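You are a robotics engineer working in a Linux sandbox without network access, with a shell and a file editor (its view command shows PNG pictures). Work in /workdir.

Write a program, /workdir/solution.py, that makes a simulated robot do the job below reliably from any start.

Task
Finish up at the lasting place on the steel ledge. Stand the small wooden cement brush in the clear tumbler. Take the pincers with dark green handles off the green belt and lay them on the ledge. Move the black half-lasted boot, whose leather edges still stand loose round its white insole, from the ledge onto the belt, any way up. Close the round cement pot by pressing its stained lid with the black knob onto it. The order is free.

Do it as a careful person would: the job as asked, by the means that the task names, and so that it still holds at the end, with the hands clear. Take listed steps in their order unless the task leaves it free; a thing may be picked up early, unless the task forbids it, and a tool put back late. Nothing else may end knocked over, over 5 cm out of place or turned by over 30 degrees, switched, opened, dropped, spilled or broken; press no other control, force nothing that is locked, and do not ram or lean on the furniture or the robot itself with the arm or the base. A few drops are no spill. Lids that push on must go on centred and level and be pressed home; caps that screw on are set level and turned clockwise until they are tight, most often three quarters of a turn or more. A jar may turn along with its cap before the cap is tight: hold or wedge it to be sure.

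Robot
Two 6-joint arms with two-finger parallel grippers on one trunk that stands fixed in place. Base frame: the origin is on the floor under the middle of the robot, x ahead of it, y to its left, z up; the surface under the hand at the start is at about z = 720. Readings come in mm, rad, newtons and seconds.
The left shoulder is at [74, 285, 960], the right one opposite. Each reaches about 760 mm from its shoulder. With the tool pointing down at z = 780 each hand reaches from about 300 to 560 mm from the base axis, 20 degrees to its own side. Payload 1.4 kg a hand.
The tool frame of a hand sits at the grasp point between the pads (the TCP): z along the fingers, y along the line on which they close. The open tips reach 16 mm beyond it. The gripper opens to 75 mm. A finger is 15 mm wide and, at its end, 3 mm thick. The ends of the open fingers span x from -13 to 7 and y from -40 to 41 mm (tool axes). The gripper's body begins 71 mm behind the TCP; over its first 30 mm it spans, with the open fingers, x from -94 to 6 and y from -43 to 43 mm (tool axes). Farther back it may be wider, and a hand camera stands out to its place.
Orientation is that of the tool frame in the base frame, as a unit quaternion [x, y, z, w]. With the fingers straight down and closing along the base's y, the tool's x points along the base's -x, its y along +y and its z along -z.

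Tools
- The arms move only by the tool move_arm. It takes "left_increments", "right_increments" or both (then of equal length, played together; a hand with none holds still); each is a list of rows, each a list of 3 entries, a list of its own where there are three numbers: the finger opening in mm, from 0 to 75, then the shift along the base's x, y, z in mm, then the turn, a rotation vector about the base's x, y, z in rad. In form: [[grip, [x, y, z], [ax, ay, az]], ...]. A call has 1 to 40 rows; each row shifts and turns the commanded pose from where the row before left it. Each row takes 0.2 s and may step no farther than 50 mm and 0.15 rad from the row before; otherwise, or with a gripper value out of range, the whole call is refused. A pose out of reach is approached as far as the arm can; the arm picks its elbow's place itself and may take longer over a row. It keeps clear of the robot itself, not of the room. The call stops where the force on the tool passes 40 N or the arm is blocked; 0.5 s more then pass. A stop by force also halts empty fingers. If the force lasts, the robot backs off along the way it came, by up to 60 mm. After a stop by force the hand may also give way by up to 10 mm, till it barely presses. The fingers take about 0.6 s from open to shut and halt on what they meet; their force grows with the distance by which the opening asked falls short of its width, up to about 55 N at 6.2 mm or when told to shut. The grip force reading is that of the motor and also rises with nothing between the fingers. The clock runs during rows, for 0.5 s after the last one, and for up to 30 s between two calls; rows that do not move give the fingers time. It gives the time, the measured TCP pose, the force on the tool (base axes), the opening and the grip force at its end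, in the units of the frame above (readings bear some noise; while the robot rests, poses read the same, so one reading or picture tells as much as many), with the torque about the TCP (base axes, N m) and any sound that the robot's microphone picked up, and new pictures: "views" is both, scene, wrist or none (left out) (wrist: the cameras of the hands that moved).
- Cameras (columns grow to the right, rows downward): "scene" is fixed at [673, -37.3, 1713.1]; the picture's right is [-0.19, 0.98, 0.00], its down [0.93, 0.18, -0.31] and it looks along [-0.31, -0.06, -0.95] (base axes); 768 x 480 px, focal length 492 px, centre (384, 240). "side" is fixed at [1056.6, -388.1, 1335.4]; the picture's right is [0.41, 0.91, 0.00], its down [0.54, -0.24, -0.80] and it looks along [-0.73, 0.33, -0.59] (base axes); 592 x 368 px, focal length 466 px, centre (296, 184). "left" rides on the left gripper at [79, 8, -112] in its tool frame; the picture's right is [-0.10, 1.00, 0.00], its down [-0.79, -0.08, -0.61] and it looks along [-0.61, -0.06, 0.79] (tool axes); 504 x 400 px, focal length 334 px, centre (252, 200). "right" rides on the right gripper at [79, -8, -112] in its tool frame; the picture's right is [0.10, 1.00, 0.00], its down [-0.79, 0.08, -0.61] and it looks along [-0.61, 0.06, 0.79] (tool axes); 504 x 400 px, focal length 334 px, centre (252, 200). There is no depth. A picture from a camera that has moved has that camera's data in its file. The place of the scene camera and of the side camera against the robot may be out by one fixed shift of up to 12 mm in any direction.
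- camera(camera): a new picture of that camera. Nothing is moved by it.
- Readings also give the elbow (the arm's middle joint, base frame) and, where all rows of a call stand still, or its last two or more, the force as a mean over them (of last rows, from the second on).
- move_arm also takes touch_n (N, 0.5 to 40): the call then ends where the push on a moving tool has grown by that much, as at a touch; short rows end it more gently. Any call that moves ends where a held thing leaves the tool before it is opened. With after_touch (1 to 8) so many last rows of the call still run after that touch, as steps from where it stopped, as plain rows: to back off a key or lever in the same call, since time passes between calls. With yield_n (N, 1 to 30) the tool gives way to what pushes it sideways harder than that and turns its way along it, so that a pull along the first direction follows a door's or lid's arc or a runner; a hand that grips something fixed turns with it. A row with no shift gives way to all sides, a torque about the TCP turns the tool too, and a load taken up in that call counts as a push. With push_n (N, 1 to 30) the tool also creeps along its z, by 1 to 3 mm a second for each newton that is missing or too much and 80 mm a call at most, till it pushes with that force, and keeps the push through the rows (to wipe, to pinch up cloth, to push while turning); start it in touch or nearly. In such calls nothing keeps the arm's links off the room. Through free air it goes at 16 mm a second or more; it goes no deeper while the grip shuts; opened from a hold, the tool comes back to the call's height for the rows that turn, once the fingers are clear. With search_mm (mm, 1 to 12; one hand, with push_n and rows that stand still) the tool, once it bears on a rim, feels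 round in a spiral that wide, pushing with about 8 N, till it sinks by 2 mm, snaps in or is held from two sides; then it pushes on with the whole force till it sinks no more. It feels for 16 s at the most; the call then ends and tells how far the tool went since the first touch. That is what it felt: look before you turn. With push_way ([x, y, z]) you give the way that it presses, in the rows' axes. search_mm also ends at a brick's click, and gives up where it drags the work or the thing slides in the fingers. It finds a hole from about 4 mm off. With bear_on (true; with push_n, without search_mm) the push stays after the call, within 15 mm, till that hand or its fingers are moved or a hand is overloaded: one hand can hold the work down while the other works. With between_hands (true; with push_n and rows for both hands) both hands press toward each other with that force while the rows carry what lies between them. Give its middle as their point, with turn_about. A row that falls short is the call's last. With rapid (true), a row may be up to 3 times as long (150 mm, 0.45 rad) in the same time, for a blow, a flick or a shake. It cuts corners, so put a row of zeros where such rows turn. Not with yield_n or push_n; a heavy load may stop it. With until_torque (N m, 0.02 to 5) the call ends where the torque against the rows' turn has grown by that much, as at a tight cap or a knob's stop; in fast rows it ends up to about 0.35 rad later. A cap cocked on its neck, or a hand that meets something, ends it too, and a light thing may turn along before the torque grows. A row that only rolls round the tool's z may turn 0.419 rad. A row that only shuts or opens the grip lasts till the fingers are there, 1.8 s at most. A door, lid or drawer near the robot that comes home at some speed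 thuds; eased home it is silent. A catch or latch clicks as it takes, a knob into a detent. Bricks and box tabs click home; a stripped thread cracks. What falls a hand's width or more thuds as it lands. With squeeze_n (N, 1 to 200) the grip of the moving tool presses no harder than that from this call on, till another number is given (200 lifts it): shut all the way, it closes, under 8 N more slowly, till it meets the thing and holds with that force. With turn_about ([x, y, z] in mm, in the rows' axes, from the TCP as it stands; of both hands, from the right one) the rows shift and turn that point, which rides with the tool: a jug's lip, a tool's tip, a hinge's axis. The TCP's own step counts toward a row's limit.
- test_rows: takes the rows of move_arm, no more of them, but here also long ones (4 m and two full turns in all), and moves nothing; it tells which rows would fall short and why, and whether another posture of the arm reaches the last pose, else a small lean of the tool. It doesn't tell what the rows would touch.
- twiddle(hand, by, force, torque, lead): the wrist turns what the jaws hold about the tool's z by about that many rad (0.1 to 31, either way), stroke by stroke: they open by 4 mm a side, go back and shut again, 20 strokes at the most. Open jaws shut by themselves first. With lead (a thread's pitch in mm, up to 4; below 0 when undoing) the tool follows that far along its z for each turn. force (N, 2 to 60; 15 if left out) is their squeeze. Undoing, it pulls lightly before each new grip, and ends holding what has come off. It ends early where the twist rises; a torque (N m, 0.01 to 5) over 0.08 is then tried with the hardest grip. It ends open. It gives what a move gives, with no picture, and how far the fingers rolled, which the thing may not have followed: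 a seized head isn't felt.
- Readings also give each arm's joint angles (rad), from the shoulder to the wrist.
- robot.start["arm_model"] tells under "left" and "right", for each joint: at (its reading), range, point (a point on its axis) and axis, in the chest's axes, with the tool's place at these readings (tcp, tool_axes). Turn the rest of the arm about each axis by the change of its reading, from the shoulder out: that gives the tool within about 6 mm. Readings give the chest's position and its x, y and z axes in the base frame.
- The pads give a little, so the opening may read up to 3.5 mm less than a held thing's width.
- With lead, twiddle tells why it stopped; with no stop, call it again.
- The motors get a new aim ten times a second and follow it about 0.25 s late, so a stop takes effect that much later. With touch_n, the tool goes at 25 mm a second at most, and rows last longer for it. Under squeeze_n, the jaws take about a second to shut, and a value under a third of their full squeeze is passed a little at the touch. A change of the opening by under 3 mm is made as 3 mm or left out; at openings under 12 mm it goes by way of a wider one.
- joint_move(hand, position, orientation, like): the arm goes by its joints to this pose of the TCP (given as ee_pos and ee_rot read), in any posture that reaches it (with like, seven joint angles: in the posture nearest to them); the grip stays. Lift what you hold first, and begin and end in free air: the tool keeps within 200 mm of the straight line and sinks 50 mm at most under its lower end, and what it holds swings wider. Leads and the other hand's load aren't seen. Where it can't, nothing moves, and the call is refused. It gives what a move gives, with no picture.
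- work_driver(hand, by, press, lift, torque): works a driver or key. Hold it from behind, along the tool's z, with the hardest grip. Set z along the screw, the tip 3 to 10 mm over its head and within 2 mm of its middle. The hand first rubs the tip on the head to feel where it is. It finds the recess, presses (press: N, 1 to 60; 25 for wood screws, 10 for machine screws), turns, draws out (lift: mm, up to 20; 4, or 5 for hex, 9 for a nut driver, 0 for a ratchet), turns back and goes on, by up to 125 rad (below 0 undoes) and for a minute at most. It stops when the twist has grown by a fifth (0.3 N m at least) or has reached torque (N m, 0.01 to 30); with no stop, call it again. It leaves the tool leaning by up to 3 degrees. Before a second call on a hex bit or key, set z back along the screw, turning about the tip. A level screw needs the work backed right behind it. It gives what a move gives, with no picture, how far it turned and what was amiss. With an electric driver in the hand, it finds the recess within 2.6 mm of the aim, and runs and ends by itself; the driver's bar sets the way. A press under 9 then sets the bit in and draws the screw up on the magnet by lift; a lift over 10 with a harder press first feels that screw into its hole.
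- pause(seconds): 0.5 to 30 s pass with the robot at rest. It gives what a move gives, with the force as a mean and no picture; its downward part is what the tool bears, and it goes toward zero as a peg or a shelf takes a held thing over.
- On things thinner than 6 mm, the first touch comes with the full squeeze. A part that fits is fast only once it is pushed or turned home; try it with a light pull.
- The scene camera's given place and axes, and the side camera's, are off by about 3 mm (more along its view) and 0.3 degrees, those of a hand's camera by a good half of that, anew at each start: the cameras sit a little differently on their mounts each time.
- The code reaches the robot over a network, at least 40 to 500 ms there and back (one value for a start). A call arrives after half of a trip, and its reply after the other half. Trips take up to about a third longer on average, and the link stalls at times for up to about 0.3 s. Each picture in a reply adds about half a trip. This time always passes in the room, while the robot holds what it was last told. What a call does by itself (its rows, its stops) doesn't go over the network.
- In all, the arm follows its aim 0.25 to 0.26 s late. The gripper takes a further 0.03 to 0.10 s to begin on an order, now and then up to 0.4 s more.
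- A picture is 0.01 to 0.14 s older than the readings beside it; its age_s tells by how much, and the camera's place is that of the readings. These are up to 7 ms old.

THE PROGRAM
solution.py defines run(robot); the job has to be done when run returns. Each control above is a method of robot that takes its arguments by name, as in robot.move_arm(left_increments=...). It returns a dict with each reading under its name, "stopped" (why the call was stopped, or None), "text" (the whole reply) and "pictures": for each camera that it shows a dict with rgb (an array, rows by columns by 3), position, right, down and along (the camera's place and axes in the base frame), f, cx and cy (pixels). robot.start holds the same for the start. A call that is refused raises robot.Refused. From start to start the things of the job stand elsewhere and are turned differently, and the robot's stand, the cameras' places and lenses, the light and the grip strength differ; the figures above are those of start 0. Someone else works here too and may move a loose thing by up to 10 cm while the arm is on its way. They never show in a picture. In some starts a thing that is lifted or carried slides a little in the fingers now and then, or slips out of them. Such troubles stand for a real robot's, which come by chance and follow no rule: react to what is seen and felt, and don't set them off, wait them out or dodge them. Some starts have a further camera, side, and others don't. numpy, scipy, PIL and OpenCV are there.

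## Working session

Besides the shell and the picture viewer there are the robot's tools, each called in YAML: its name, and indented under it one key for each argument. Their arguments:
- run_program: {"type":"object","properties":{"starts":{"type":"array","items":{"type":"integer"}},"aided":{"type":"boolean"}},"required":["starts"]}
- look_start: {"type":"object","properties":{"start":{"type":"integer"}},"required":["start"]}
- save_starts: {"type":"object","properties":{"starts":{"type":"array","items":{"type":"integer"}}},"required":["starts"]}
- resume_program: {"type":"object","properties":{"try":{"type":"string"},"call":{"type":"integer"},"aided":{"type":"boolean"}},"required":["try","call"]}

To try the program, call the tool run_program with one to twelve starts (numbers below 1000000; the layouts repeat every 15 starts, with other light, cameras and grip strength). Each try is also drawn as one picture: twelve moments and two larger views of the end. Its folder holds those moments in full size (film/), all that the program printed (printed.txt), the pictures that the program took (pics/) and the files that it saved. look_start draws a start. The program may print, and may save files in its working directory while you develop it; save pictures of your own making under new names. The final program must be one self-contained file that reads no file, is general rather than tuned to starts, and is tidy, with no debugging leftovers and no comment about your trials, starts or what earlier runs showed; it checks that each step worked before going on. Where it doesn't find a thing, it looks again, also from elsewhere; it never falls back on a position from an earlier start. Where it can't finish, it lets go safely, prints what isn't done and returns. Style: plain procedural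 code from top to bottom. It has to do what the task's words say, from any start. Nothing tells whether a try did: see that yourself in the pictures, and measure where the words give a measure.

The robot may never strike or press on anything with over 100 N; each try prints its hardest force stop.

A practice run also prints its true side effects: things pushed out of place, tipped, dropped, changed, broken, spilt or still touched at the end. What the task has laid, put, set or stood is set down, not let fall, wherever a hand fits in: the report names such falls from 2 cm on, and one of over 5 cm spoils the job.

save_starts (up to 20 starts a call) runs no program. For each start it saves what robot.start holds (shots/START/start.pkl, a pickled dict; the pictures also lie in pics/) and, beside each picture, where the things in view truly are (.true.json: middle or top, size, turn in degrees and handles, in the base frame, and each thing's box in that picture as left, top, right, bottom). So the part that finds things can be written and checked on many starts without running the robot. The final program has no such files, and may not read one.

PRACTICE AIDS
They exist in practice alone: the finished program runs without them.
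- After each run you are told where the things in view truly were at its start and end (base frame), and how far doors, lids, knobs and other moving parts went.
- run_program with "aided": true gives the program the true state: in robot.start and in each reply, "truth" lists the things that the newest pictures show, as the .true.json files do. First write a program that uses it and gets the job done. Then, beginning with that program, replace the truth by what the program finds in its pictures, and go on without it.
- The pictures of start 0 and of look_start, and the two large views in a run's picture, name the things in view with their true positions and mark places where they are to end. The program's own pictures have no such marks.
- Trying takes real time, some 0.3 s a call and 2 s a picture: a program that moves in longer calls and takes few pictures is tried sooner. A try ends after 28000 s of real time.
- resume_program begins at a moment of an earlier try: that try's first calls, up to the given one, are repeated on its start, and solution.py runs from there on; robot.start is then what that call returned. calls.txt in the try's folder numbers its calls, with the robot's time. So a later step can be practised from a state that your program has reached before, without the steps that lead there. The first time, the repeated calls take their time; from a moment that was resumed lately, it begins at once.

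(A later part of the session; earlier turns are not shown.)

```bash
cd /workdir/dev; cat p6_jobs.py
```

```text
# ---------------------------------------------------------------- the lid

def lid_in_hand(site, view, centre, axes):
    """The lid's top, in tool axes, refined from a view; its outline is then marked as hiding what lies behind."""
    p, rot = where(site["arm"])
    middle, lean, strength = fit_ring(view, p + rot @ centre, rot @ axes, LID_EDGES, [1] * 5)
    if strength < 0.3:
        raise Trouble("the lid has shifted in the fingers")
    rim = 48 * circle(24) @ lean.T + middle
    hide(view, np.vstack([rim, rim - (LID_HEIGHT + 1) * lean[:, 2]]))
    return (middle - p) @ rot, rot.T @ lean


def over_pot(pot, centre, axes, rot, gap):
    """The tool's pose, turned as little as may be from rot, that holds the lid level and gap above the pot's rim."""
    rot = turn(np.cross(rot @ axes[:, 2], UP)) @ rot
    return pot + (LID_HEIGHT + gap) * UP - rot @ centre, rot


def press_lid(robot, site, pose):
    """Lower the lid onto the pot and press it; while it only rides on the rim, circle it in. Tells whether it snapped."""
    arm, (p, rot), snaps = site["arm"], pose, site["arm"]["snaps"]
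    for depth in np.arange(-2.0, 30.0, 3.0):
        go(robot, arm, [p[0], p[1], max(where(arm)[0][2] - 3, p[2] - depth)], rot, step=2)
        if arm["force"][2] > 7 and depth > 3:
            break
        if where(arm)[0][2] < p[2] - LID_SINK - 12:
            raise Trouble("the lid meets no rim")
    probe('contact', robot, site, p)
    for radius, force in ((0, 28), (11, 30), (15, 34), (19, 36)):
        for first in radius / 10 + np.array([0, 0.5]) if radius else ():
            if arm["snaps"] == snaps:
                circle_lightly(robot, arm, radius, first)
                probe('circle', robot, site, p)
        x, y, _ = where(arm)[0]
        for _ in range(8):
            if arm["force"][2] < force:
                z = where(arm)[0][2] - np.clip((force + 3 - arm["force"][2]) / 2.5, 2, 6)
                go(robot, arm, [x, y, z], rot, step=1.5, may_stop=True)
        take_readings(arm, robot.pause(seconds=1.0))
        probe('pressed', robot, site, p)
        ease_off(robot, arm)
        if arm["snaps"] > snaps:
            return True
    return False


def circle_lightly(robot, arm, radius, first):
    """With a light push, lead the command out, round half a circle from the share first of a turn on, and back."""
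    middle, rot = arm["aim"]
    middle = middle - UP * np.clip(6 - arm["force"][2], -2, 4)
    arc = [radius * heading(2 * np.pi * share) for share in first + np.linspace(0, 0.6, 9)]
    play(robot, arm, [(middle + shift, rot) for shift in [arc[0] / 2, *arc, arc[-1] / 2, 0]])


def ease_off(robot, arm):
    """Draw the command back until the tool hardly presses."""
    for _ in range(4):
        if arm["force"][2] < 5:
            break
        lead = arm["aim"][0] - arm["read"][0]
        twist = turn_of(arm["aim"][1] @ arm["read"][1].T)
        play(robot, arm, [(arm["read"][0] + share * lead, turn(share * twist) @ arm["read"][1]) for share in (0.7, 0.45, 0.2)])


def lid_is_fast(robot, site, centre):
    """Pull lightly: a lid that is home brings the pot along, so the pot's wall stays put in the hand's picture."""
    arm = site["arm"]
    before, (p, rot) = look(robot, arm), where(arm)
    wall = p + rot @ centre + np.vstack([41 * circle(40) - depth * UP for depth in range(8, 70, 6)])
    hide(before, p + rot @ centre + np.vstack([50 * circle(24) - depth * UP for depth in (-4, LID_HEIGHT + 5)]))
    region = dict(before, clear=np.ones_like(before["clear"]))
    hide(region, wall)
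    region = before["clear"] & ~region["clear"]
    go(robot, arm, p + 12 * UP, rot, step=4)
    settle(robot, arm, p + 12 * UP, rot, within=3, tries=3)
    pair = [np.log(view["rgb"].mean(2) + 20) for view in (before, look(robot, arm))]
    slopes = [np.stack(np.gradient(blur(image, 1.5)))[:, region].ravel() for image in pair]
    alike = np.corrcoef(*slopes)[0, 1]
    probe('pull %.2f' % alike, robot, site, p)
    if alike > 0.75:
        go(robot, arm, p + 3 * UP, rot, step=3)
        go(robot, arm, p - UP, rot, step=2)
    return alike > 0.75


def plan_lid(site):
    """A grasp of the knob, and the swing on the way, with which the lid can be taken and put on the pot."""
    arm, lid, pot, heights = site["arm"], site["things"]["lid"], site["things"]["pot"], height_map(site, "lid")
    bearings = [bearing_of(arm, thing["at"]) for thing in (lid, pot)]
    ways = grasps((0, 0, KNOB_HEIGHT - 2), 48, bearings[0] + np.array([0, 0.5, -0.5]), np.arange(0.1, 0.8, 0.07), [0])
    swings = bearings[1] - bearings[0] + np.array([0, 0.5, -0.5, 1, -1, 1.5, -1.5])
    for way, swing in product(usable(site, "lid", ways, 60), swings):
        if feasible(arm, [grasp_pose({"at": pot["at"], "yaw": swing}, way, up=up) for up in (5, 75)], heights, 48):
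            return way, swing
    raise Trouble("the lid cannot be brought to the pot")


def bring_lid(robot, site, centre, axes, swing):
    """Carry the lid to just over the pot's rim; returns the pose in which it would touch."""
    arm, pot = site["arm"], site["things"]["pot"]["at"]
    rot = about_z(swing) @ site["held"]["pose"][1]
    raise_load(robot, site, 60)
    centre, axes = lid_in_hand(site, look(robot, arm), centre, axes)
    travel(robot, arm, *over_pot(pot, centre, axes, rot, 55), height_map(site))
    settle(robot, arm, *over_pot(pot, centre, axes, rot, 58), within=2)
    view = look(robot, arm)
    check_grip(site)
    centre, axes = lid_in_hand(site, view, centre, axes)
    seen, _, strength = fit_ring(view, pot, np.eye(3), POT_EDGES, [1, 1, 0, 0, 0])
    probe('rim %s %.2f' % (seen - pot, strength), robot, site, None)
    if strength < 0.12 or np.linalg.norm(seen - pot) > 4.5:
        raise Trouble("the pot has moved")
    go(robot, arm, *over_pot(pot, centre, axes, rot, 8), step=6)
    settle(robot, arm, *over_pot(pot, centre, axes, rot, 6), within=0.7, tries=6)
    probe('over', robot, site, None)
    return over_pot(pot, centre, axes, rot, 0)


def close_pot(robot, site):
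    arm, lid, pot = site["arm"], site["things"]["lid"], site["things"]["pot"]
    if not lid["on_pot"]:
        inspect(robot, site, "pot")
    way, swing = plan_lid(site)
    pick(robot, site, "lid", way, (17, 28))
    p, rot = site["held"]["pose"]
    centre, axes = lid_in_hand(site, look(robot, arm), (lid["at"] - p) @ rot * [1, 0, 1], rot.T)
    pose = (p + 3 * UP, rot) if lid["on_pot"] else bring_lid(robot, site, centre, axes, swing)
    if not (press_lid(robot, site, pose) or lid_is_fast(robot, site, centre)):
        raise Trouble("the lid does not go home")
    lid.update(top=815.0, on_pot=True)
    p, rot = where(arm)
    release(robot, site, 48, np.append((p + rot @ centre)[:2], pot["at"][2] + LID_HEIGHT - LID_SINK), 0.0)
    view = look(robot, arm)
    top = find_round(view, site["edge"], "lid", site["things"]["lid"]["at"], 15, site["things"]["lid"]["at"][2])
    lean = np.arccos(fit_ring(view, top["at"], np.eye(3), LID_EDGES, [1] * 5)[1][2, 2])
    probe('lid lean %.1f %.2f' % (np.degrees(lean), top["score"]), None, site, None)
    site["pressed"] = lean < 0.08 or site["pressings"] > 1
    site["pressings"] += 1


# ---------------------------------------------------------------- the brush

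def into_tumbler(tumbler, foot, slant, bearing, ahead, up):
    """The tool's pose that holds the brush leaning a little along the bearing, its foot ahead of the tumbler's axis."""
    rot = attitude(bearing, np.pi / 2 - slant - 0.19)
    return np.array([tumbler[0], tumbler[1], TUMBLER_FLOOR_Z + up]) + ahead * heading(bearing) - rot @ foot, rot


def stand_brush(robot, site):
    arm, things = site["arm"], site["things"]
    surveyed = things["tumbler"]["at"]
    inspect(robot, site, "tumbler")
    brush, tumbler = things["brush"], things["tumbler"]
    tumbler["at"] = (tumbler["at"] + surveyed) / 2
    ways = grasps((-52, 0, 0), 28, [np.pi], (-0.55, -0.45), (0, 0.1, -0.1, 0.2, -0.2, 0.3, -0.3), -PLACE_HEIGHT["brush"])
    way = next(usable(site, "brush", ways, 50), None)
    if way is None:
        return turn_brush(robot, site)
    pick(robot, site, "brush", way, (4, 12))
    p, rot = site["held"]["pose"]
    along = heading(brush["yaw"]) @ rot
    foot, slant = (brush["at"] + 85 * heading(brush["yaw"]) - p) @ rot * [1, 0, 1], np.arctan2(along[2], along[0])
    raise_load(robot, site, 50)
    for bearing in bearing_of(arm, tumbler["at"]) + np.array([0.2, 0.35, 0, 0.5, -0.2, 0.7, -0.4, 0.9]):
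        poses = [into_tumbler(tumbler["at"], foot, slant, bearing, *step) for step in ((-5, 110), (-5, 20), (16, -8))]
        poses.append((poses[-1][0] - 70 * poses[-1][1][:, 2], poses[-1][1]))
        if feasible(arm, poses, height_map(site) + 10, 30):
            break
    else:
        raise Trouble("the tumbler is out of reach")
    travel(robot, arm, *poses[0], height_map(site))
    settle(robot, arm, *poses[0], within=3)
    check_grip(site)
    found = find_round(scene_view(robot, 2), site["edge"], "tumbler", surveyed, 40, TUMBLER_RIM_Z)
    probe('scene %s %.2f' % (found["at"] - surveyed, found["score"]), robot, site, None)
    if found["score"] < 0.3 or np.linalg.norm(found["at"] - surveyed) > 6:
        raise Trouble("the tumbler has moved")
    go(robot, arm, *into_tumbler(tumbler["at"], foot, slant, bearing, -5, 20), step=7)
    settle(robot, arm, *into_tumbler(tumbler["at"], foot, slant, bearing, 13, 16), within=2, tries=3)
    go(robot, arm, *into_tumbler(tumbler["at"], foot, slant, bearing, 13, 9), step=3)
    lag = 0.0
    for _ in range(7):
        z = where(arm)[0][2]
        nudge(robot, arm, -3 * UP, 2)
        lag = max(0.0, lag + 3 - (z - where(arm)[0][2]))
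        if lag > 6:
            nudge(robot, arm, (lag - 1) * UP)
            break
    probe('lag %.1f' % lag, robot, site, None)
    release(robot, site, 30)
    found = find_standing_brush(look(robot, arm), site["edge"], tumbler["at"])
    probe('stood %.2f %.0f' % (found["score"], np.degrees(found["lean"])), robot, site, None)
    things["brush"] = {"at": (found["at"] + tumbler["at"]) / 2, "radius": 55, "top": 905.0}
    back_off(robot, arm, 40)


def turn_brush(robot, site):
    """Lay the brush where, and the way round that, it can be taken for standing."""
    ways = grasps((10, 0, 0), 28, (0, np.pi, 0.3, -0.3, np.pi + 0.3, np.pi - 0.3), (0, 0.2, -0.2, 0.4, 0.6, 0.75),
                  (0, 0.15, -0.15, 0.3, -0.3), -PLACE_HEIGHT["brush"])
    middles = bench_places(site, range(40, 130, 15), range(-480, -150, 20))
    places = free_places(site, "brush", middles, (1.1, 0.8, 1.4, 1.6, -1.6, -1.3),
                         lambda points: past_edge(site["edge"], points) > 20, height_map(site, "brush", 40))
    places = [(np.linalg.norm(at[:2] - [450, -300]) + 150 * abs(yaw - 1.1), at, yaw) for at, yaw in places]
    if not carry(robot, site, "brush", ways, (4, 12), places):
        raise Trouble("the brush is out of reach")


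# ---------------------------------------------------------------- the pincers

def plan_rake(site):
    """A pose with the open fingers on the bench behind the pincers, and the pull that draws them in; or None."""
    pincers, heights = site["things"]["pincers"], height_map(site, "pincers", 5)
    rim, tilts = outline(pincers) - pincers["at"], np.arange(0.2, 0.8, 0.07)
    for aside, swing, length, out in product((0, 25, -25, 50, -50, 80, -80), (0, 0.3, -0.3, 0.6, -0.6), (75, 45), tilts):
        bearing = bearing_of(site["arm"], pincers["at"]) + swing
        along, across, rot = heading(bearing), heading(bearing + np.pi / 2), attitude(bearing, out)
        behind = np.max(rim @ along, where=np.abs(rim @ across - aside) < 48, initial=-np.inf) + 12 + 20 * np.tan(out)
        if behind > -np.inf and height_under(heights, pincers["at"] + rim - length * along).max() <= LEDGE_Z:
            tips = pincers["at"] + aside * across + behind * along + (1 - PLACE_HEIGHT["pincers"]) * UP
            p, pull = tips - rot @ [2, 0, 16], -(length + 12) * along
            if feasible(site["arm"], [(p + shift, rot) for shift in (60 * UP, 0, pull, pull + 60 * UP)], heights, 75):
                return p, rot, pull
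    return None


def fetch_pincers(robot, site):
    """Bring pincers that lie too far out nearer: drag them by one end, or else rake them in."""
    arm, pincers = site["arm"], site["things"]["pincers"]
    pull, heights = -70 * heading(bearing_of(arm, pincers["at"])), height_map(site, "pincers")
    if height_under(heights, outline(pincers) + pull).max() <= LEDGE_Z:
        for x in (-40, 40, -70):
            for way in usable(site, "pincers", pincers_grasps(x), 10):
                if feasible(arm, [grasp_pose(dict(pincers, at=pincers["at"] + pull), way)], heights, 75):
                    pick(robot, site, "pincers", way, (10, 60))
                    go(robot, arm, *held_pose(site, pincers["at"] + pull, pincers["yaw"], 6), step=7)
                    set_down(robot, site, pincers["at"] + pull, pincers["yaw"])
                    return
    arm["grip"] = 75
    inspect(robot, site, "pincers")
    plan = plan_rake(site)
    if not plan:
        raise Trouble("the pincers are out of reach")
    p, rot, pull = plan
    travel(robot, arm, p + 60 * UP, rot, height_map(site))
    go(robot, arm, p + 25 * UP, rot, step=8)
    settle(robot, arm, p + 25 * UP, rot, within=2.5, tries=2)
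    go(robot, arm, p, rot, step=4, touch_n=25)
    touch_down(robot, arm, p[2])
    go(robot, arm, where(arm)[0] + pull, rot, step=6)
    go(robot, arm, p + 0.9 * pull + 60 * UP, rot, step=8, keep_lead=False)


def pincers_grasps(x):
    twists = [flip + skew for flip in (0, np.pi) for skew in (0, 0.15, -0.15, 0.3, -0.3)]
    return grasps((x, 0, 0), 75, twists, (0, 0.1, -0.1, 0.2, -0.2, 0.3, -0.3, 0.4, -0.4, 0.5, 0.6, 0.7, 0.76),
                  (0, 0.06, -0.06), -PLACE_HEIGHT["pincers"])


def move_pincers(robot, site, places):
    ways = list(usable(site, "pincers", pincers_grasps(0), 45))
    if not ways:
        fetch_pincers(robot, site)
    elif not carry(robot, site, "pincers", ways, (28, 56), places):
        raise Trouble("there is no place for the pincers")


def lay_pincers(robot, site):
    pincers = site["things"]["pincers"]
    middles = bench_places(site, range(-150, -60, 15), range(-400, 200, 20))
    places = free_places(site, "pincers", middles, np.arange(24) * np.pi / 12,
                         lambda points: on_ledge(site, points, 18), height_map(site, "pincers", 30))
    move_pincers(robot, site, [(0.4 * np.linalg.norm(at - pincers["at"]) + 20 * abs(wrap(yaw - pincers["yaw"]))
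                                + abs(past_edge(site["edge"], at) + 108), at, yaw) for at, yaw in places])


def clear_pincers_away(robot, site, sweep):
    """Lay the pincers on the belt beside the boot's way."""
    pincers, heights = site["things"]["pincers"], height_map(site, "pincers", 25)
    stamp(heights, np.vstack([sweep + 35 * corner for corner in circle(8)]), 800)
    middles = bench_places(site, range(60, 240, 20), range(-560, 0, 20))
    places = free_places(site, "pincers", middles, np.arange(24) * np.pi / 12,
                         lambda points: past_edge(site["edge"], points) > 15, heights)
    move_pincers(robot, site, [(np.linalg.norm(at[:2] - [480, -400]) + 20 * abs(wrap(yaw - pincers["yaw"])), at, yaw)
                               for at, yaw in places])


# ---------------------------------------------------------------- the boot

def spares_pincers(site, footprint, ways):
    """Whether the pincers could still be taken in one of these ways with the boot lying about here."""
    strangers = site["strangers"].copy()
    stamp(strangers, np.vstack([footprint + 20 * corner for corner in circle(8)]), site["things"]["boot"]["top"])
    return any(usable(dict(site, strangers=strangers), "pincers", ways, 45))


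def boot_way(site, without):
    """A grasp of the toe and two straight legs that slide the boot onto the belt past everything, or None."""
    boot, things = site["things"]["boot"], {name: thing for name, thing in site["things"].items() if name != without}
    heights, rim = height_map(dict(site, things=things), "boot", 12), outline(boot)
    taken = height_under(heights, rim) > LEDGE_Z
    ways = grasps((6, 4, -14), 64, (0, 0.2, -0.2), (0, -0.15, 0.1), (0, 0.1, -0.1, 0.2, -0.2, 0.3, -0.3, 0.4, -0.4))
    ways = list(usable(site, "boot", ways, 20))[:20]
    waiting = "pincers" in things and not on_ledge(site, outline(things["pincers"]), 0).all()
    takes = list(usable(site, "pincers", pincers_grasps(0), 45))[:40] if waiting else None
    legs = product((0, -20, 20, -50, 50, -90, 90), (0, -20, 20, -50, 50, -90, 90, -140), (45, 30, 18))
    for first, last, beyond in sorted(legs, key=lambda leg: abs(leg[0]) + abs(leg[1]) + (45 - leg[2])):
        shifts = np.array([[0, first, 0], [beyond - past_edge(site["edge"], rim + [0, last, 0]).min(), last, 0]])
        steps = np.vstack([np.linspace([0, 0, 0], shifts[0], 6), np.linspace(*shifts, 20)])
        blocked = height_under(heights, rim + steps[:, None]) > LEDGE_Z
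        if blocked[:, ~taken].any() or blocked[-8:].any() or waiting and not spares_pincers(site, rim + shifts[1], takes):
            continue
        for way in ways:
            stops = [shifts[1] + [12, 0, 0], *steps[::5]]
            poses = [grasp_pose(dict(boot, at=boot["at"] + stop), way, up=14) for stop in stops]
            if feasible(site["arm"], poses, heights, 45):
                return way, shifts, (rim + steps[::5, None]).reshape(-1, 3)
    return None


def slide_boot(robot, site):
    arm, boot = site["arm"], site["things"]["boot"]
    plan = boot_way(site, None)
    if not plan:
        plan = boot_way(site, "pincers")
        if not plan:
            raise Trouble("there is no room for the boot on the belt")
        return clear_pincers_away(robot, site, plan[2])
    pick(robot, site, "boot", plan[0], (28, 52))
    raise_load(robot, site, 14)
    for shift in plan[1]:
        go(robot, arm, *held_pose(site, boot["at"] + shift, boot["yaw"], 14), step=10)
        site["last"]["boot"] = dict(boot, at=boot["at"] + shift)
        check_grip(site)
    probe('dragged', robot, site, None)
    set_down(robot, site, boot["at"] + plan[1][-1] + (BELT_Z - LEDGE_Z) * UP, boot["yaw"])


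# ---------------------------------------------------------------- the job

def undone(site):
    """The parts of the job that the last survey does not show done: (words, what does it, things needed)."""
    things, parts = site["things"], []
    if not (site["pressed"] and "lid" in things and things["lid"]["on_pot"]):
        parts.append(("closing the cement pot", close_pot, ("lid", "pot")))
    if "brush" not in things or "shape" in things["brush"]:
        parts.append(("standing the brush in the tumbler", stand_brush, ("brush", "tumbler")))
    if "boot" not in things or past_edge(site["edge"], outline(things["boot"])).min() < 0:
        parts.append(("moving the boot onto the belt", slide_boot, ("boot",)))
    if "pincers" not in things or not on_ledge(site, outline(things["pincers"]), 0).all():
        parts.append(("laying the pincers on the ledge", lay_pincers, ("pincers",)))
    return parts


def work(robot, site):
    """Survey the bench and do the first part that is left, over and over."""
    tries, fewest = {}, np.inf
    while True:
        survey(robot, site)
        probe('survey', robot, site, None)
        if len(undone(site)) < fewest:
            tries, fewest = {}, len(undone(site))
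        parts = [part for part in undone(site) if tries.get(part[0], 0) < TRIES and set(part[2]) <= set(site["things"])]
        if not parts:
            return
        words, do, _ = parts[0]
        tries[words] = tries.get(words, 0) + 1
        try:
            do(robot, site)
        except (Trouble, robot.Refused) as trouble:
            print("Trouble in %s: %s" % (words, trouble))
            let_go_safely(robot, site)


def run(robot):
    site = {"arm": make_arm(robot.start, "right"), "things": {}, "last": {}, "held": None, "barred": [],
            "pressed": False, "pressings": 0}
    try:
        get_ready(robot, site)
        work(robot, site)
    except (Trouble, robot.Refused) as trouble:
        print("Giving up: %s" % trouble)
        let_go_safely(robot, site)
    left = [part[0] for part in undone(site)]
    print("Not done: " + "; ".join(left) if left else "All done.")
```

```bash
cd /workdir/dev; cat p2_calib.py p3_see.py
```

```text
# ---------------------------------------------------------------- cameras

def blur(image, sigma):
    return cv2.GaussianBlur(np.float32(image), (0, 0), sigma)


def make_view(picture):
    axes = Rotation.from_matrix(np.c_[picture["right"], picture["down"], picture["along"]]).as_matrix()
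    return {"rgb": np.float32(picture["rgb"]), "at": np.array(picture["position"], float), "axes": axes,
            "f": picture["f"], "middle": np.array([picture["cx"], picture["cy"]]) - 0.5,
            "clear": np.ones(picture["rgb"].shape[:2], bool), "soften": 0.3}


def project(view, points):
    local = (points - view["at"]) @ view["axes"]
    return view["middle"] + view["f"] * local[..., :2] / np.maximum(local[..., 2:], 1.0)


def pixel_rays(view):
    rows, columns = np.indices(view["clear"].shape)
    flat = (np.dstack([columns, rows]) - view["middle"]) / view["f"]
    return np.dstack([flat, np.ones(rows.shape)]) @ view["axes"].T


def grid_to_picture(view, grid, z):
    """Homography from a level grid (x0, y0, cell, rows along x, columns along y) to the picture."""
    x0, y0, cell = grid[:3]
    lens = np.array([[view["f"], 0, view["middle"][0]], [0, view["f"], view["middle"][1]], [0, 0, 1]])
    return lens @ view["axes"].T @ np.c_[[0, cell, 0], [cell, 0, 0], np.array([x0, y0, z]) - view["at"]]


def flatten(view, image, grid, z):
    """The image as seen from straight above, true to scale at the height z."""
    return cv2.warpPerspective(np.float32(image), grid_to_picture(view, grid, z), (grid[4], grid[3]),
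                               flags=cv2.INTER_LINEAR | cv2.WARP_INVERSE_MAP)


def grid_points(grid, z):
    x, y = np.meshgrid(grid[0] + grid[2] * np.arange(grid[3]), grid[1] + grid[2] * np.arange(grid[4]), indexing="ij")
    return np.stack([x, y, np.full_like(x, z)], -1)


def greenness(view):
    """About 1 on the bare belt and about 0 on anything grey, black or brown."""
    if "green" not in view:
        rgb = blur(view["rgb"], 0.7) + 6
        over_red, over_blue = np.log(rgb[..., 1] / rgb[..., 0]), np.log(rgb[..., 1] / rgb[..., 2])
        sure = (over_red > 0.35) & (over_blue > -0.2) & (over_blue < 0.4) & (rgb[..., 1] > 45)
        if sure.sum() < 200:
            view["green"] = np.zeros_like(over_red)
        else:
            hue = np.clip(2.5 - np.abs(over_blue - np.median(over_blue[sure])) / 0.1, 0, 1)
            light = np.clip(rgb[..., 1] / np.median(rgb[..., 1][sure]) * 5 - 1.5, 0, 1)
            view["green"] = np.clip(over_red / np.median(over_red[sure]), 0, 1) * hue * light
    return view["green"]


# ---------------------------------------------------------------- calibration by the belt's grain

BELT_GRID = (340.0, -720.0, 2.0, 320, 480)


def belt_grain(view):
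    """The belt's fine mottling on BELT_GRID, and where it is seen."""
    if "bare" not in view:
        other = np.uint8(greenness(view) < 0.55)
        _, labels, stats, _ = cv2.connectedComponentsWithStats(other)
        view["bare"] = (other == 0) | (stats[:, cv2.CC_STAT_AREA] < 40)[labels]
        view["light"] = np.log(blur(view["rgb"] @ np.float32([0.25, 0.45, 0.3]), view["soften"]) + 3)
    seen = np.uint8(flatten(view, view["bare"], BELT_GRID, BELT_Z) > 0.99)
    seen = np.float32(cv2.erode(seen, np.ones((7, 7), np.uint8)))
    grain, weight = flatten(view, view["light"], BELT_GRID, BELT_Z) * seen, blur(seen, 6) + 1e-4
    for _ in range(2):
        grain = grain - seen * blur(grain, 6) / weight
    return np.tanh(blur(grain, 1) / (blur(seen, 1) + 1e-4) / 0.04) * seen, seen


def swung(view, shift, twist, pivot):
    rot = turn(twist)
    return dict(view, at=pivot + rot @ (view["at"] - pivot) + shift, axes=rot @ view["axes"])


def match_roughly(view, chart, tcp, spread):
    """Try turns of the hand about the TCP, and all small shifts, for the best fit to the chart."""
    grain, seen = belt_grain(view)
    points = grid_points(BELT_GRID, BELT_Z)
    near = seen * chart[1] * (np.linalg.norm(points - view["at"], axis=2) < 1.7 * (view["at"][2] - BELT_Z))
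    if near.sum() < 3500:
        return None
    cells, slack = np.argwhere(near), 16
    low, high = cells.min(0), cells.max(0) + 1
    window = (*points[tuple(low)][:2], BELT_GRID[2], *(high - low))
    around = np.pad(chart[0], slack)[low[0]:high[0] + 2 * slack, low[1]:high[1] + 2 * slack]
    to_grid = np.linalg.inv(grid_to_picture(view, BELT_GRID, BELT_Z))
    best = (-1.0, None)
    steps = [np.arange(-(spread // size), spread // size + 1) * size for size in (2.5, 2.0, 1.5)]
    for twist in np.radians(np.stack(np.meshgrid(*steps), -1).reshape(-1, 3)):
        trial = swung(view, 0, twist, tcp)
        patch = cv2.warpPerspective(grain * near, to_grid @ grid_to_picture(trial, window, BELT_Z),
                                    (window[4], window[3]), flags=cv2.INTER_LINEAR | cv2.WARP_INVERSE_MAP)
        _, score, _, (column, row) = cv2.minMaxLoc(cv2.matchTemplate(around, patch, cv2.TM_CCORR_NORMED))
        if score > best[0]:
            best = (score, swung(trial, BELT_GRID[2] * np.array([row - slack, column - slack, 0]), [0, 0, 0], tcp))
    return best[1]


def match_finely(view, chart):
    """Gauss-Newton fit of the camera's pose to the chart; None unless the grain agrees."""
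    points, chart_slope = grid_points(BELT_GRID, BELT_Z), np.stack(np.gradient(chart[0], BELT_GRID[2]), -1)
    for _ in range(12):
        grain, seen = belt_grain(view)
        both = cv2.erode(np.uint8(seen * chart[1]), np.ones((3, 3), np.uint8)) > 0
        if both.sum() < 6000:
            return None
        grain = grain * chart[0][both].std() / grain[both].std()
        rays = points[both] - view["at"]
        moves = np.stack([np.broadcast_to(e, rays.shape) for e in np.eye(3)] + [np.cross(e, rays) for e in np.eye(3)], 1)
        moves = moves[..., :2] - rays[:, None, :2] * moves[..., 2:] / rays[:, None, 2:]
        slope = (chart_slope + np.stack(np.gradient(grain, BELT_GRID[2]), -1))[both] / 2
        jac, miss = np.einsum("nkd,nd->nk", moves, slope), (grain - chart[0])[both]
        weighted = jac / (1 + (miss / (2 * miss.std())) ** 2)[:, None]
        step = 1.5 * np.linalg.solve(weighted.T @ jac, weighted.T @ miss)
        view = swung(view, step[:3], step[3:], view["at"])
        if np.linalg.norm(step[:3]) < 0.05:
            break
    return view if np.corrcoef(grain[both], chart[0][both])[0, 1] > 0.42 else None


def fit_errors(arm):
    """Fit the arm's errors to its sightings; returns how far off each sighting remains (mm)."""
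    def misses(scaled):
        out = [scaled]
        for q, p_seen, rot_seen in arm["sightings"]:
            p, rot = forward(arm, q, scaled * ERROR_SPREAD)[:2]
            out += [p_seen - p, cv2.Rodrigues(rot_seen @ rot.T)[0].ravel() * 250]
        return np.concatenate(out)

    fit = least_squares(misses, arm["error"] / ERROR_SPREAD, loss="soft_l1", f_scale=2.0, ftol=1e-4)
    arm["error"] = fit.x * ERROR_SPREAD
    return np.linalg.norm(fit.fun[len(ERROR_SPREAD):].reshape(-1, 6), axis=1)


def hide(view, points):
    """Mark what lies behind the hull of these points as not seen."""
    hull = cv2.convexHull(np.int32(project(view, points)))
    view["clear"] = cv2.fillConvexPoly(np.uint8(view["clear"]), hull, 0) > 0


def hand_view(robot, arm):
    """A new picture of the hand's camera, placed where that camera truly is, with the gripper marked."""
    view = make_view(robot.camera(camera=arm["hand"])["pictures"][arm["hand"]])
    p, rot = arm["read"]
    view["mount"], view["mount_axes"], view["soften"] = (view["at"] - p) @ rot, rot.T @ view["axes"], 0.8
    finger = np.array([(4, -2, 18), (4, 6, 18), (-15, -2, 18), (7, -2, -66), (7, 32, -66), (7, 30, -45), (-55, -2, -66)])
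    for side in (1, -1):
        hide(view, p + ((finger + [0, arm["width"] / 2, 0]) * [1, side, 1]) @ rot.T)
    view["clear"][290:] = False
    return place_view(view, arm)


def place_view(view, arm):
    p, rot = where(arm)
    view["at"], view["axes"] = p + rot @ view["mount"], rot @ view["mount_axes"]
    return view


def sight_belt(arm, view, chart):
    """Add the hand's pose, as the belt's grain shows it, to the arm's sightings."""
    spread = (8.0, 4.0, 2.0)[len(arm["sightings"])] if len(arm["sightings"]) < 3 else 0.0
    found = match_roughly(view, chart, where(arm)[0], spread)
    found = found and match_finely(found, chart)
    if found:
        rot = found["axes"] @ view["mount_axes"].T
        arm["sightings"].append((arm["q"], found["at"] - rot @ view["mount"], rot))
        fit_errors(arm)
    return found


def scene_view(robot, frames=1):
    views = [make_view(robot.camera(camera="scene")["pictures"]["scene"]) for _ in range(frames)]
    return dict(views[0], rgb=np.mean([view["rgb"] for view in views], 0))



# ---------------------------------------------------------------- finding things

def find_ledge_edge(view):
    """The line x = a * y + b on which the ledge meets the belt, as (a, b)."""
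    grid = (250.0, -500.0, 1.0, 350, 800)
    green = cv2.blur(flatten(view, greenness(view), grid, LEDGE_Z), (25, 3))
    rise = green[8:] - green[:-8] - 2 * np.maximum.accumulate(green[:-8] > 0.7)
    x, y = grid[0] + 4 + rise.argmax(0), grid[1] + np.arange(grid[4])
    keep = np.abs(x - np.median(x)) < 25
    for bound in (8, 3, 3):
        edge = np.polyfit(y[keep], x[keep], 1)
        keep = np.abs(x - np.polyval(edge, y)) < bound
    return edge


def past_edge(edge, points):
    """How far points lie out on the belt; below 0 on the ledge."""
    return points[..., 0] - np.polyval(edge, points[..., 1])


def floor_at(edge, points):
    return np.where(past_edge(edge, points) > 0, BELT_Z, LEDGE_Z)


def evidence(view, edge):
    """Picture-sized maps, from 1 (is such stuff) to -1 (is not); 0 where the picture cannot tell."""
    if "evidence" not in view:
        rgb, green = blur(view["rgb"], 0.6) + 6, greenness(view)
        rays = pixel_rays(view)
        across = past_edge(edge, view["at"] + rays * (LEDGE_Z - view["at"][2]) / np.minimum(rays[..., 2:], -0.1))
        belt, ledge = view["clear"] & (across > 4), view["clear"] & (across < -4) & (across > 6 - LEDGE_WIDTH)
        light, warmth, bare = rgb[..., 1], np.log(rgb[..., 0] / rgb[..., 2]), green > 0.8
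        level, cast = (np.median(light[bare]), np.median(warmth[bare]) + 0.62) if bare.sum() > 200 else (100.0, 0.0)
        tint = np.log(light ** 2 / rgb[..., 0] / rgb[..., 2]) / 2
        shine, steel_tint = (np.median(light[ledge]), np.median(tint[ledge])) if ledge.any() else (level, 0.0)
        span = int(30 * view["f"] / (view["at"][2] - LEDGE_Z))
        foreign = np.clip((0.85 - green) / 0.45, 0, 1)
        limit = np.where(belt, 0.85 * level, np.clip(0.55 * shine, 0.5 * level, 0.9 * level))
        black = np.clip(3.5 - 3 * light / limit, 0, 1) * foreign
        handle = np.where(belt, foreign, np.clip((tint - steel_tint - 0.04) / 0.05, 0, 1))
        solid = np.where(belt, foreign, np.maximum(black, handle))
        bulk = cv2.morphologyEx(np.float32(black), cv2.MORPH_CLOSE, np.ones((span * 3 // 4,) * 2, np.uint8))
        wood = np.clip((warmth - cast + 0.05) / 0.35, 0, 1) * (rgb[..., 0] > 0.6 * level)
        streak = np.clip(cv2.morphologyEx(warmth, cv2.MORPH_TOPHAT, np.ones((span, span), np.uint8)) / 0.15 - 0.5, 0, 1)
        bench = belt | ledge
        view["evidence"] = {"steel": (2 * foreign - 1) * belt,
                            "handle": (2 * handle - 1) * (belt + 2.0 * ledge),  # on the ledge, the steel does not show
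                            "black": (2 * black - 1) * view["clear"], "bulk": (2 * bulk - 1) * bench,
                            "wood": (2 * wood - 1) * view["clear"], "stick": streak * (wood > 0.25),
                            "clutter": -solid * bench, "strange": np.maximum(solid, wood) * bench}
    return view["evidence"]


def draw_shape(shape, yaw, cell):
    """Masks of a shape's kinds of stuff, and of the strip round it, on a grid centred on its origin."""
    half = int((max(np.linalg.norm(points, axis=1).max() for _, _, points in shape) + 16) / cell)
    masks = {}
    for stuff, width, points in shape:
        mask = masks.setdefault(stuff, np.zeros((6 * half + 3,) * 2, np.uint8))
        corners = np.int32(np.round((np.array(points) @ about_z(yaw)[:2, :2].T)[:, ::-1] * 3 / cell + 3 * half + 1))
        if width:
            cv2.polylines(mask, [corners], False, 1, int(round(3 * width / cell)))
        else:
            cv2.fillPoly(mask, [corners], 1)
    gap = cv2.distanceTransform(1 - np.max(list(masks.values()), 0), cv2.DIST_L2, 3) * cell / 3
    masks["clutter"] = (gap > 4) & (gap < 10)
    return {stuff: cv2.resize(np.float32(mask), (2 * half + 1,) * 2, interpolation=cv2.INTER_AREA)
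            for stuff, mask in masks.items()}


def match_shape(view, edge, shape, near, radius, yaws, cell):
    """The best fit of a shape within radius of a point and at its height: (score, place, yaw, share in sight)."""
    slack, maps, best = int(radius / cell), None, (-np.inf,)
    for yaw in yaws:
        masks = draw_shape(shape, yaw, cell)
        stencil = np.dstack(list(masks.values()))
        if maps is None:
            half = slack + len(stencil) // 2
            grid = (near[0] - half * cell, near[1] - half * cell, cell, 2 * half + 1, 2 * half + 1)
            maps = np.dstack([flatten(view, evidence(view, edge)[stuff], grid, near[2]) for stuff in masks])
        stencil /= stencil[..., :-1].sum()
        _, score, _, (column, row) = cv2.minMaxLoc(cv2.matchTemplate(maps, stencil, cv2.TM_CCORR))
        if score > best[0]:
            seen = (stencil * (maps[row:row + len(stencil), column:column + len(stencil)] != 0))[..., :-1].sum()
            best = (score, near + cell * np.array([row - slack, column - slack, 0]), yaw, seen)
    return best


def find_flat(view, edge, name, near, radius, yaw=0.0, swing=np.pi, shapes=None):
    """Find the brush, the pincers or the boot where it lies."""
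    near = np.array([near[0], near[1], floor_at(edge, near) + PLACE_HEIGHT[name]])
    yaws = yaw + np.linspace(-swing, swing, 2 * int(swing / 0.09) + 1)
    fits = [(*match_shape(view, edge, shape, near, radius, yaws, 3.0), shape) for shape in shapes or SHAPES[name]]
    _, at, yaw, _, shape = max(fits, key=lambda fit: fit[0])
    at[2] = floor_at(edge, at) + PLACE_HEIGHT[name]
    yaws = np.unique(yaw + np.linspace(-1, 1, 9) * min(swing, 0.06))
    score, at, yaw, seen = match_shape(view, edge, shape, at, 7, yaws, 1.0)
    return {"score": score, "seen": seen, "at": at, "yaw": wrap(yaw), "shape": shape}


def sample(image, pixels):
    return cv2.remap(np.float32(image), np.float32(pixels), None, cv2.INTER_LINEAR)


def find_toe(view, boot, radius):
    """Find the boot from close by: its toe is dark within a sharp outline, which no shadow is."""
    steps = np.linspace(0, len(TOE) - 1, 33)
    rim = np.array([np.interp(steps, range(len(TOE)), values) for values in (*np.transpose(TOE), [8] * len(TOE))]).T
    outward = np.cross(np.gradient(rim, axis=0), UP)
    outward /= np.linalg.norm(outward, axis=1, keepdims=True)
    places = boot["at"] + grid_points((-radius, -radius, 1.0, 2 * radius + 1, 2 * radius + 1), 0).reshape(-1, 3)
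    light = np.log(blur(view["rgb"][..., 1], 0.8) + 15)
    inner, outer = (sample(light, project(view, places[:, None] + (rim + side * outward) @ about_z(boot["yaw"]).T))
                    for side in (-3, 3))
    scores = np.tanh((outer - inner) / 0.6).mean(1) - 0.15
    return {"score": scores.max(), "seen": 1.0, "at": places[scores.argmax()], "yaw": boot["yaw"]}


def circle(count):
    angles = np.arange(count) * 2 * np.pi / count
    return np.c_[np.cos(angles), np.sin(angles), np.zeros(count)]


def ring_normals(view, centre, spokes, radius):
    """Pixels of a ring, and its outward normals in the picture."""
    pixels = project(view, centre + radius * spokes)
    along = np.roll(pixels, -1, 0) - np.roll(pixels, 1, 0)
    normals = along[:, ::-1] * [1, -1] / (np.linalg.norm(along, axis=1, keepdims=True) + 1e-9)
    return pixels, normals * np.sign(np.sum(normals * (pixels - pixels.mean(0))))


def find_round(view, edge, name, near, radius, z, admit=None):
    """Find the level ring of the lid, the pot or the tumbler at the height z, by its edge and what it encloses."""
    size, cell = RING_RADIUS[name], 1.5
    slack, half = int(radius / cell), int(size / cell) + 3
    grid = (near[0] - (slack + half) * cell, near[1] - (slack + half) * cell, cell, *[2 * (slack + half) + 1] * 2)
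    seen = cv2.erode(np.uint8(flatten(view, view["clear"], grid, z) > 0.99), np.ones((5, 5), np.uint8))
    slope_x, slope_y = np.gradient(flatten(view, np.log(blur(view["rgb"], view["soften"]) + 25), grid, z), axis=(0, 1))
    grain = np.dstack([(slope_x ** 2 - slope_y ** 2).mean(2), 2 * (slope_x * slope_y).mean(2)])
    grain = blur(grain, 0.7) * (seen / (blur((slope_x ** 2 + slope_y ** 2).mean(2), 0.7) + 0.001))[..., None]
    x, y = np.mgrid[-half:half + 1, -half:half + 1] * cell
    distance, angle = np.hypot(x, y), np.arctan2(y, x)
    ring, inside = np.exp(-((distance - size) / 1.2) ** 2), (distance < size - 6) / np.sum(distance < size - 6)
    stencil = np.dstack([np.cos(2 * angle), np.sin(2 * angle)]) * (ring / ring.sum())[..., None]
    scores = cv2.matchTemplate(np.float32(grain), np.float32(stencil), cv2.TM_CCORR)
    for stuff, (least, most) in ENCLOSED[name].items():
        stuff_map, seen_map = flatten(view, evidence(view, edge)[stuff] > 0, grid, z), np.float32(seen)
        share = [cv2.matchTemplate(image, np.float32(inside), cv2.TM_CCORR) for image in (stuff_map * seen, seen_map)]
        share = share[0] / (share[1] + 0.01)
        scores -= np.clip(3 * np.maximum(least - share, share - most), 0, 0.5)
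    if name == "lid":
        knob, collar = distance < 9, (distance > 15) & (distance < 26)
        light = np.log(flatten(view, view["rgb"][..., 0], grid, z + KNOB_HEIGHT) + 15)
        darker = cv2.matchTemplate(light, np.float32(collar / collar.sum() - knob / knob.sum()), cv2.TM_CCORR)
        scores += np.clip(darker - 0.4, -0.4, 0.1)
    places = grid_points(grid, z)[half:-half, half:-half]
    if admit:
        scores[~admit(places)] = -1
    best = np.unravel_index(scores.argmax(), scores.shape)
    seen = sample(view["clear"], [project(view, places[best] + size * circle(60))]).mean()
    return {"score": scores[best], "seen": seen, "at": places[best], "yaw": 0.0}


def fit_ring(view, centre, axes, edges, free):
    """Refine a ring's pose. edges: (radius, 1 where brighter outside or 0 for any edge); free: x y z and two leans."""
    spokes, free = circle(120), np.array(free, bool)

    def pose(values):
        change = np.zeros(5)
        change[free] = values
        return centre + change[:3], turn([change[3] / 40, change[4] / 40, 0]) @ axes

    def weakness(values):
        middle, rot = pose(values)
        total = 0.0
        for radius, sign in edges:
            pixels, normals = ring_normals(view, middle, spokes @ rot.T, radius)
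            step = (sample(image, [pixels + normals]) - sample(image, [pixels - normals]))[0]
            strength = step.mean(1) if sign else np.sqrt((step ** 2).mean(1))
            total -= np.mean(np.tanh(strength / 0.35) * sample(clear, [pixels])[0])
        return total

    clear = cv2.erode(np.uint8(view["clear"]), np.ones((7, 7), np.uint8), borderValue=0)
    image, sight = np.log(blur(view["rgb"], 1.2) + 25), (centre - view["at"]) / (centre - view["at"])[2]
    shifts = np.arange(-4.5, 4.6, 1.5)
    values = min((np.r_[[x, y, 0] + z * sight, 0, 0][free] for x, y, z in product(shifts, shifts, shifts if free[2] else [0])),
                 key=weakness)
    for sigma in (1.5, 0.8):
        image = np.log(blur(view["rgb"], sigma) + 25)
        simplex = values + sigma * 0.5 * np.vstack([np.zeros(len(values)), np.eye(len(values))])
        fit = minimize(weakness, values, method="Nelder-Mead",
                       options={"initial_simplex": simplex, "xatol": 0.03, "fatol": 1e-4})
        values = fit.x
    return (*pose(values), -fit.fun)


def find_standing_brush(view, edge, tumbler):
    """The brush leaning from the tumbler's bottom through its mouth: how well it shows, and where its top is."""
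    feet = np.vstack([radius * circle(count) for radius, count in ((0, 1), (10, 6), (19, 12), (28, 18))])
    rests = np.vstack([32 * circle(40), 22 * circle(24), 11 * circle(12)]) + [0, 0, TUMBLER_RIM_Z - TUMBLER_FLOOR_Z]
    axes = (rests[None] - feet[:, None]).reshape(-1, 3)
    axes /= np.linalg.norm(axes, axis=1, keepdims=True)
    feet = np.repeat(feet, len(rests), 0) + [*tumbler[:2], TUMBLER_FLOOR_Z]
    pixels = project(view, feet[:, None] + np.r_[8:26:4, 54:168:4][:, None] * axes[:, None])
    wood, seen = sample(evidence(view, edge)["stick"], pixels), sample(view["clear"], pixels)
    scores = (wood * seen).sum(1) / np.maximum(seen.sum(1), 12)
    best = scores.argmax()
    return {"score": scores[best], "at": feet[best] + 170 * axes[best], "lean": np.arccos(axes[best, 2])}
```

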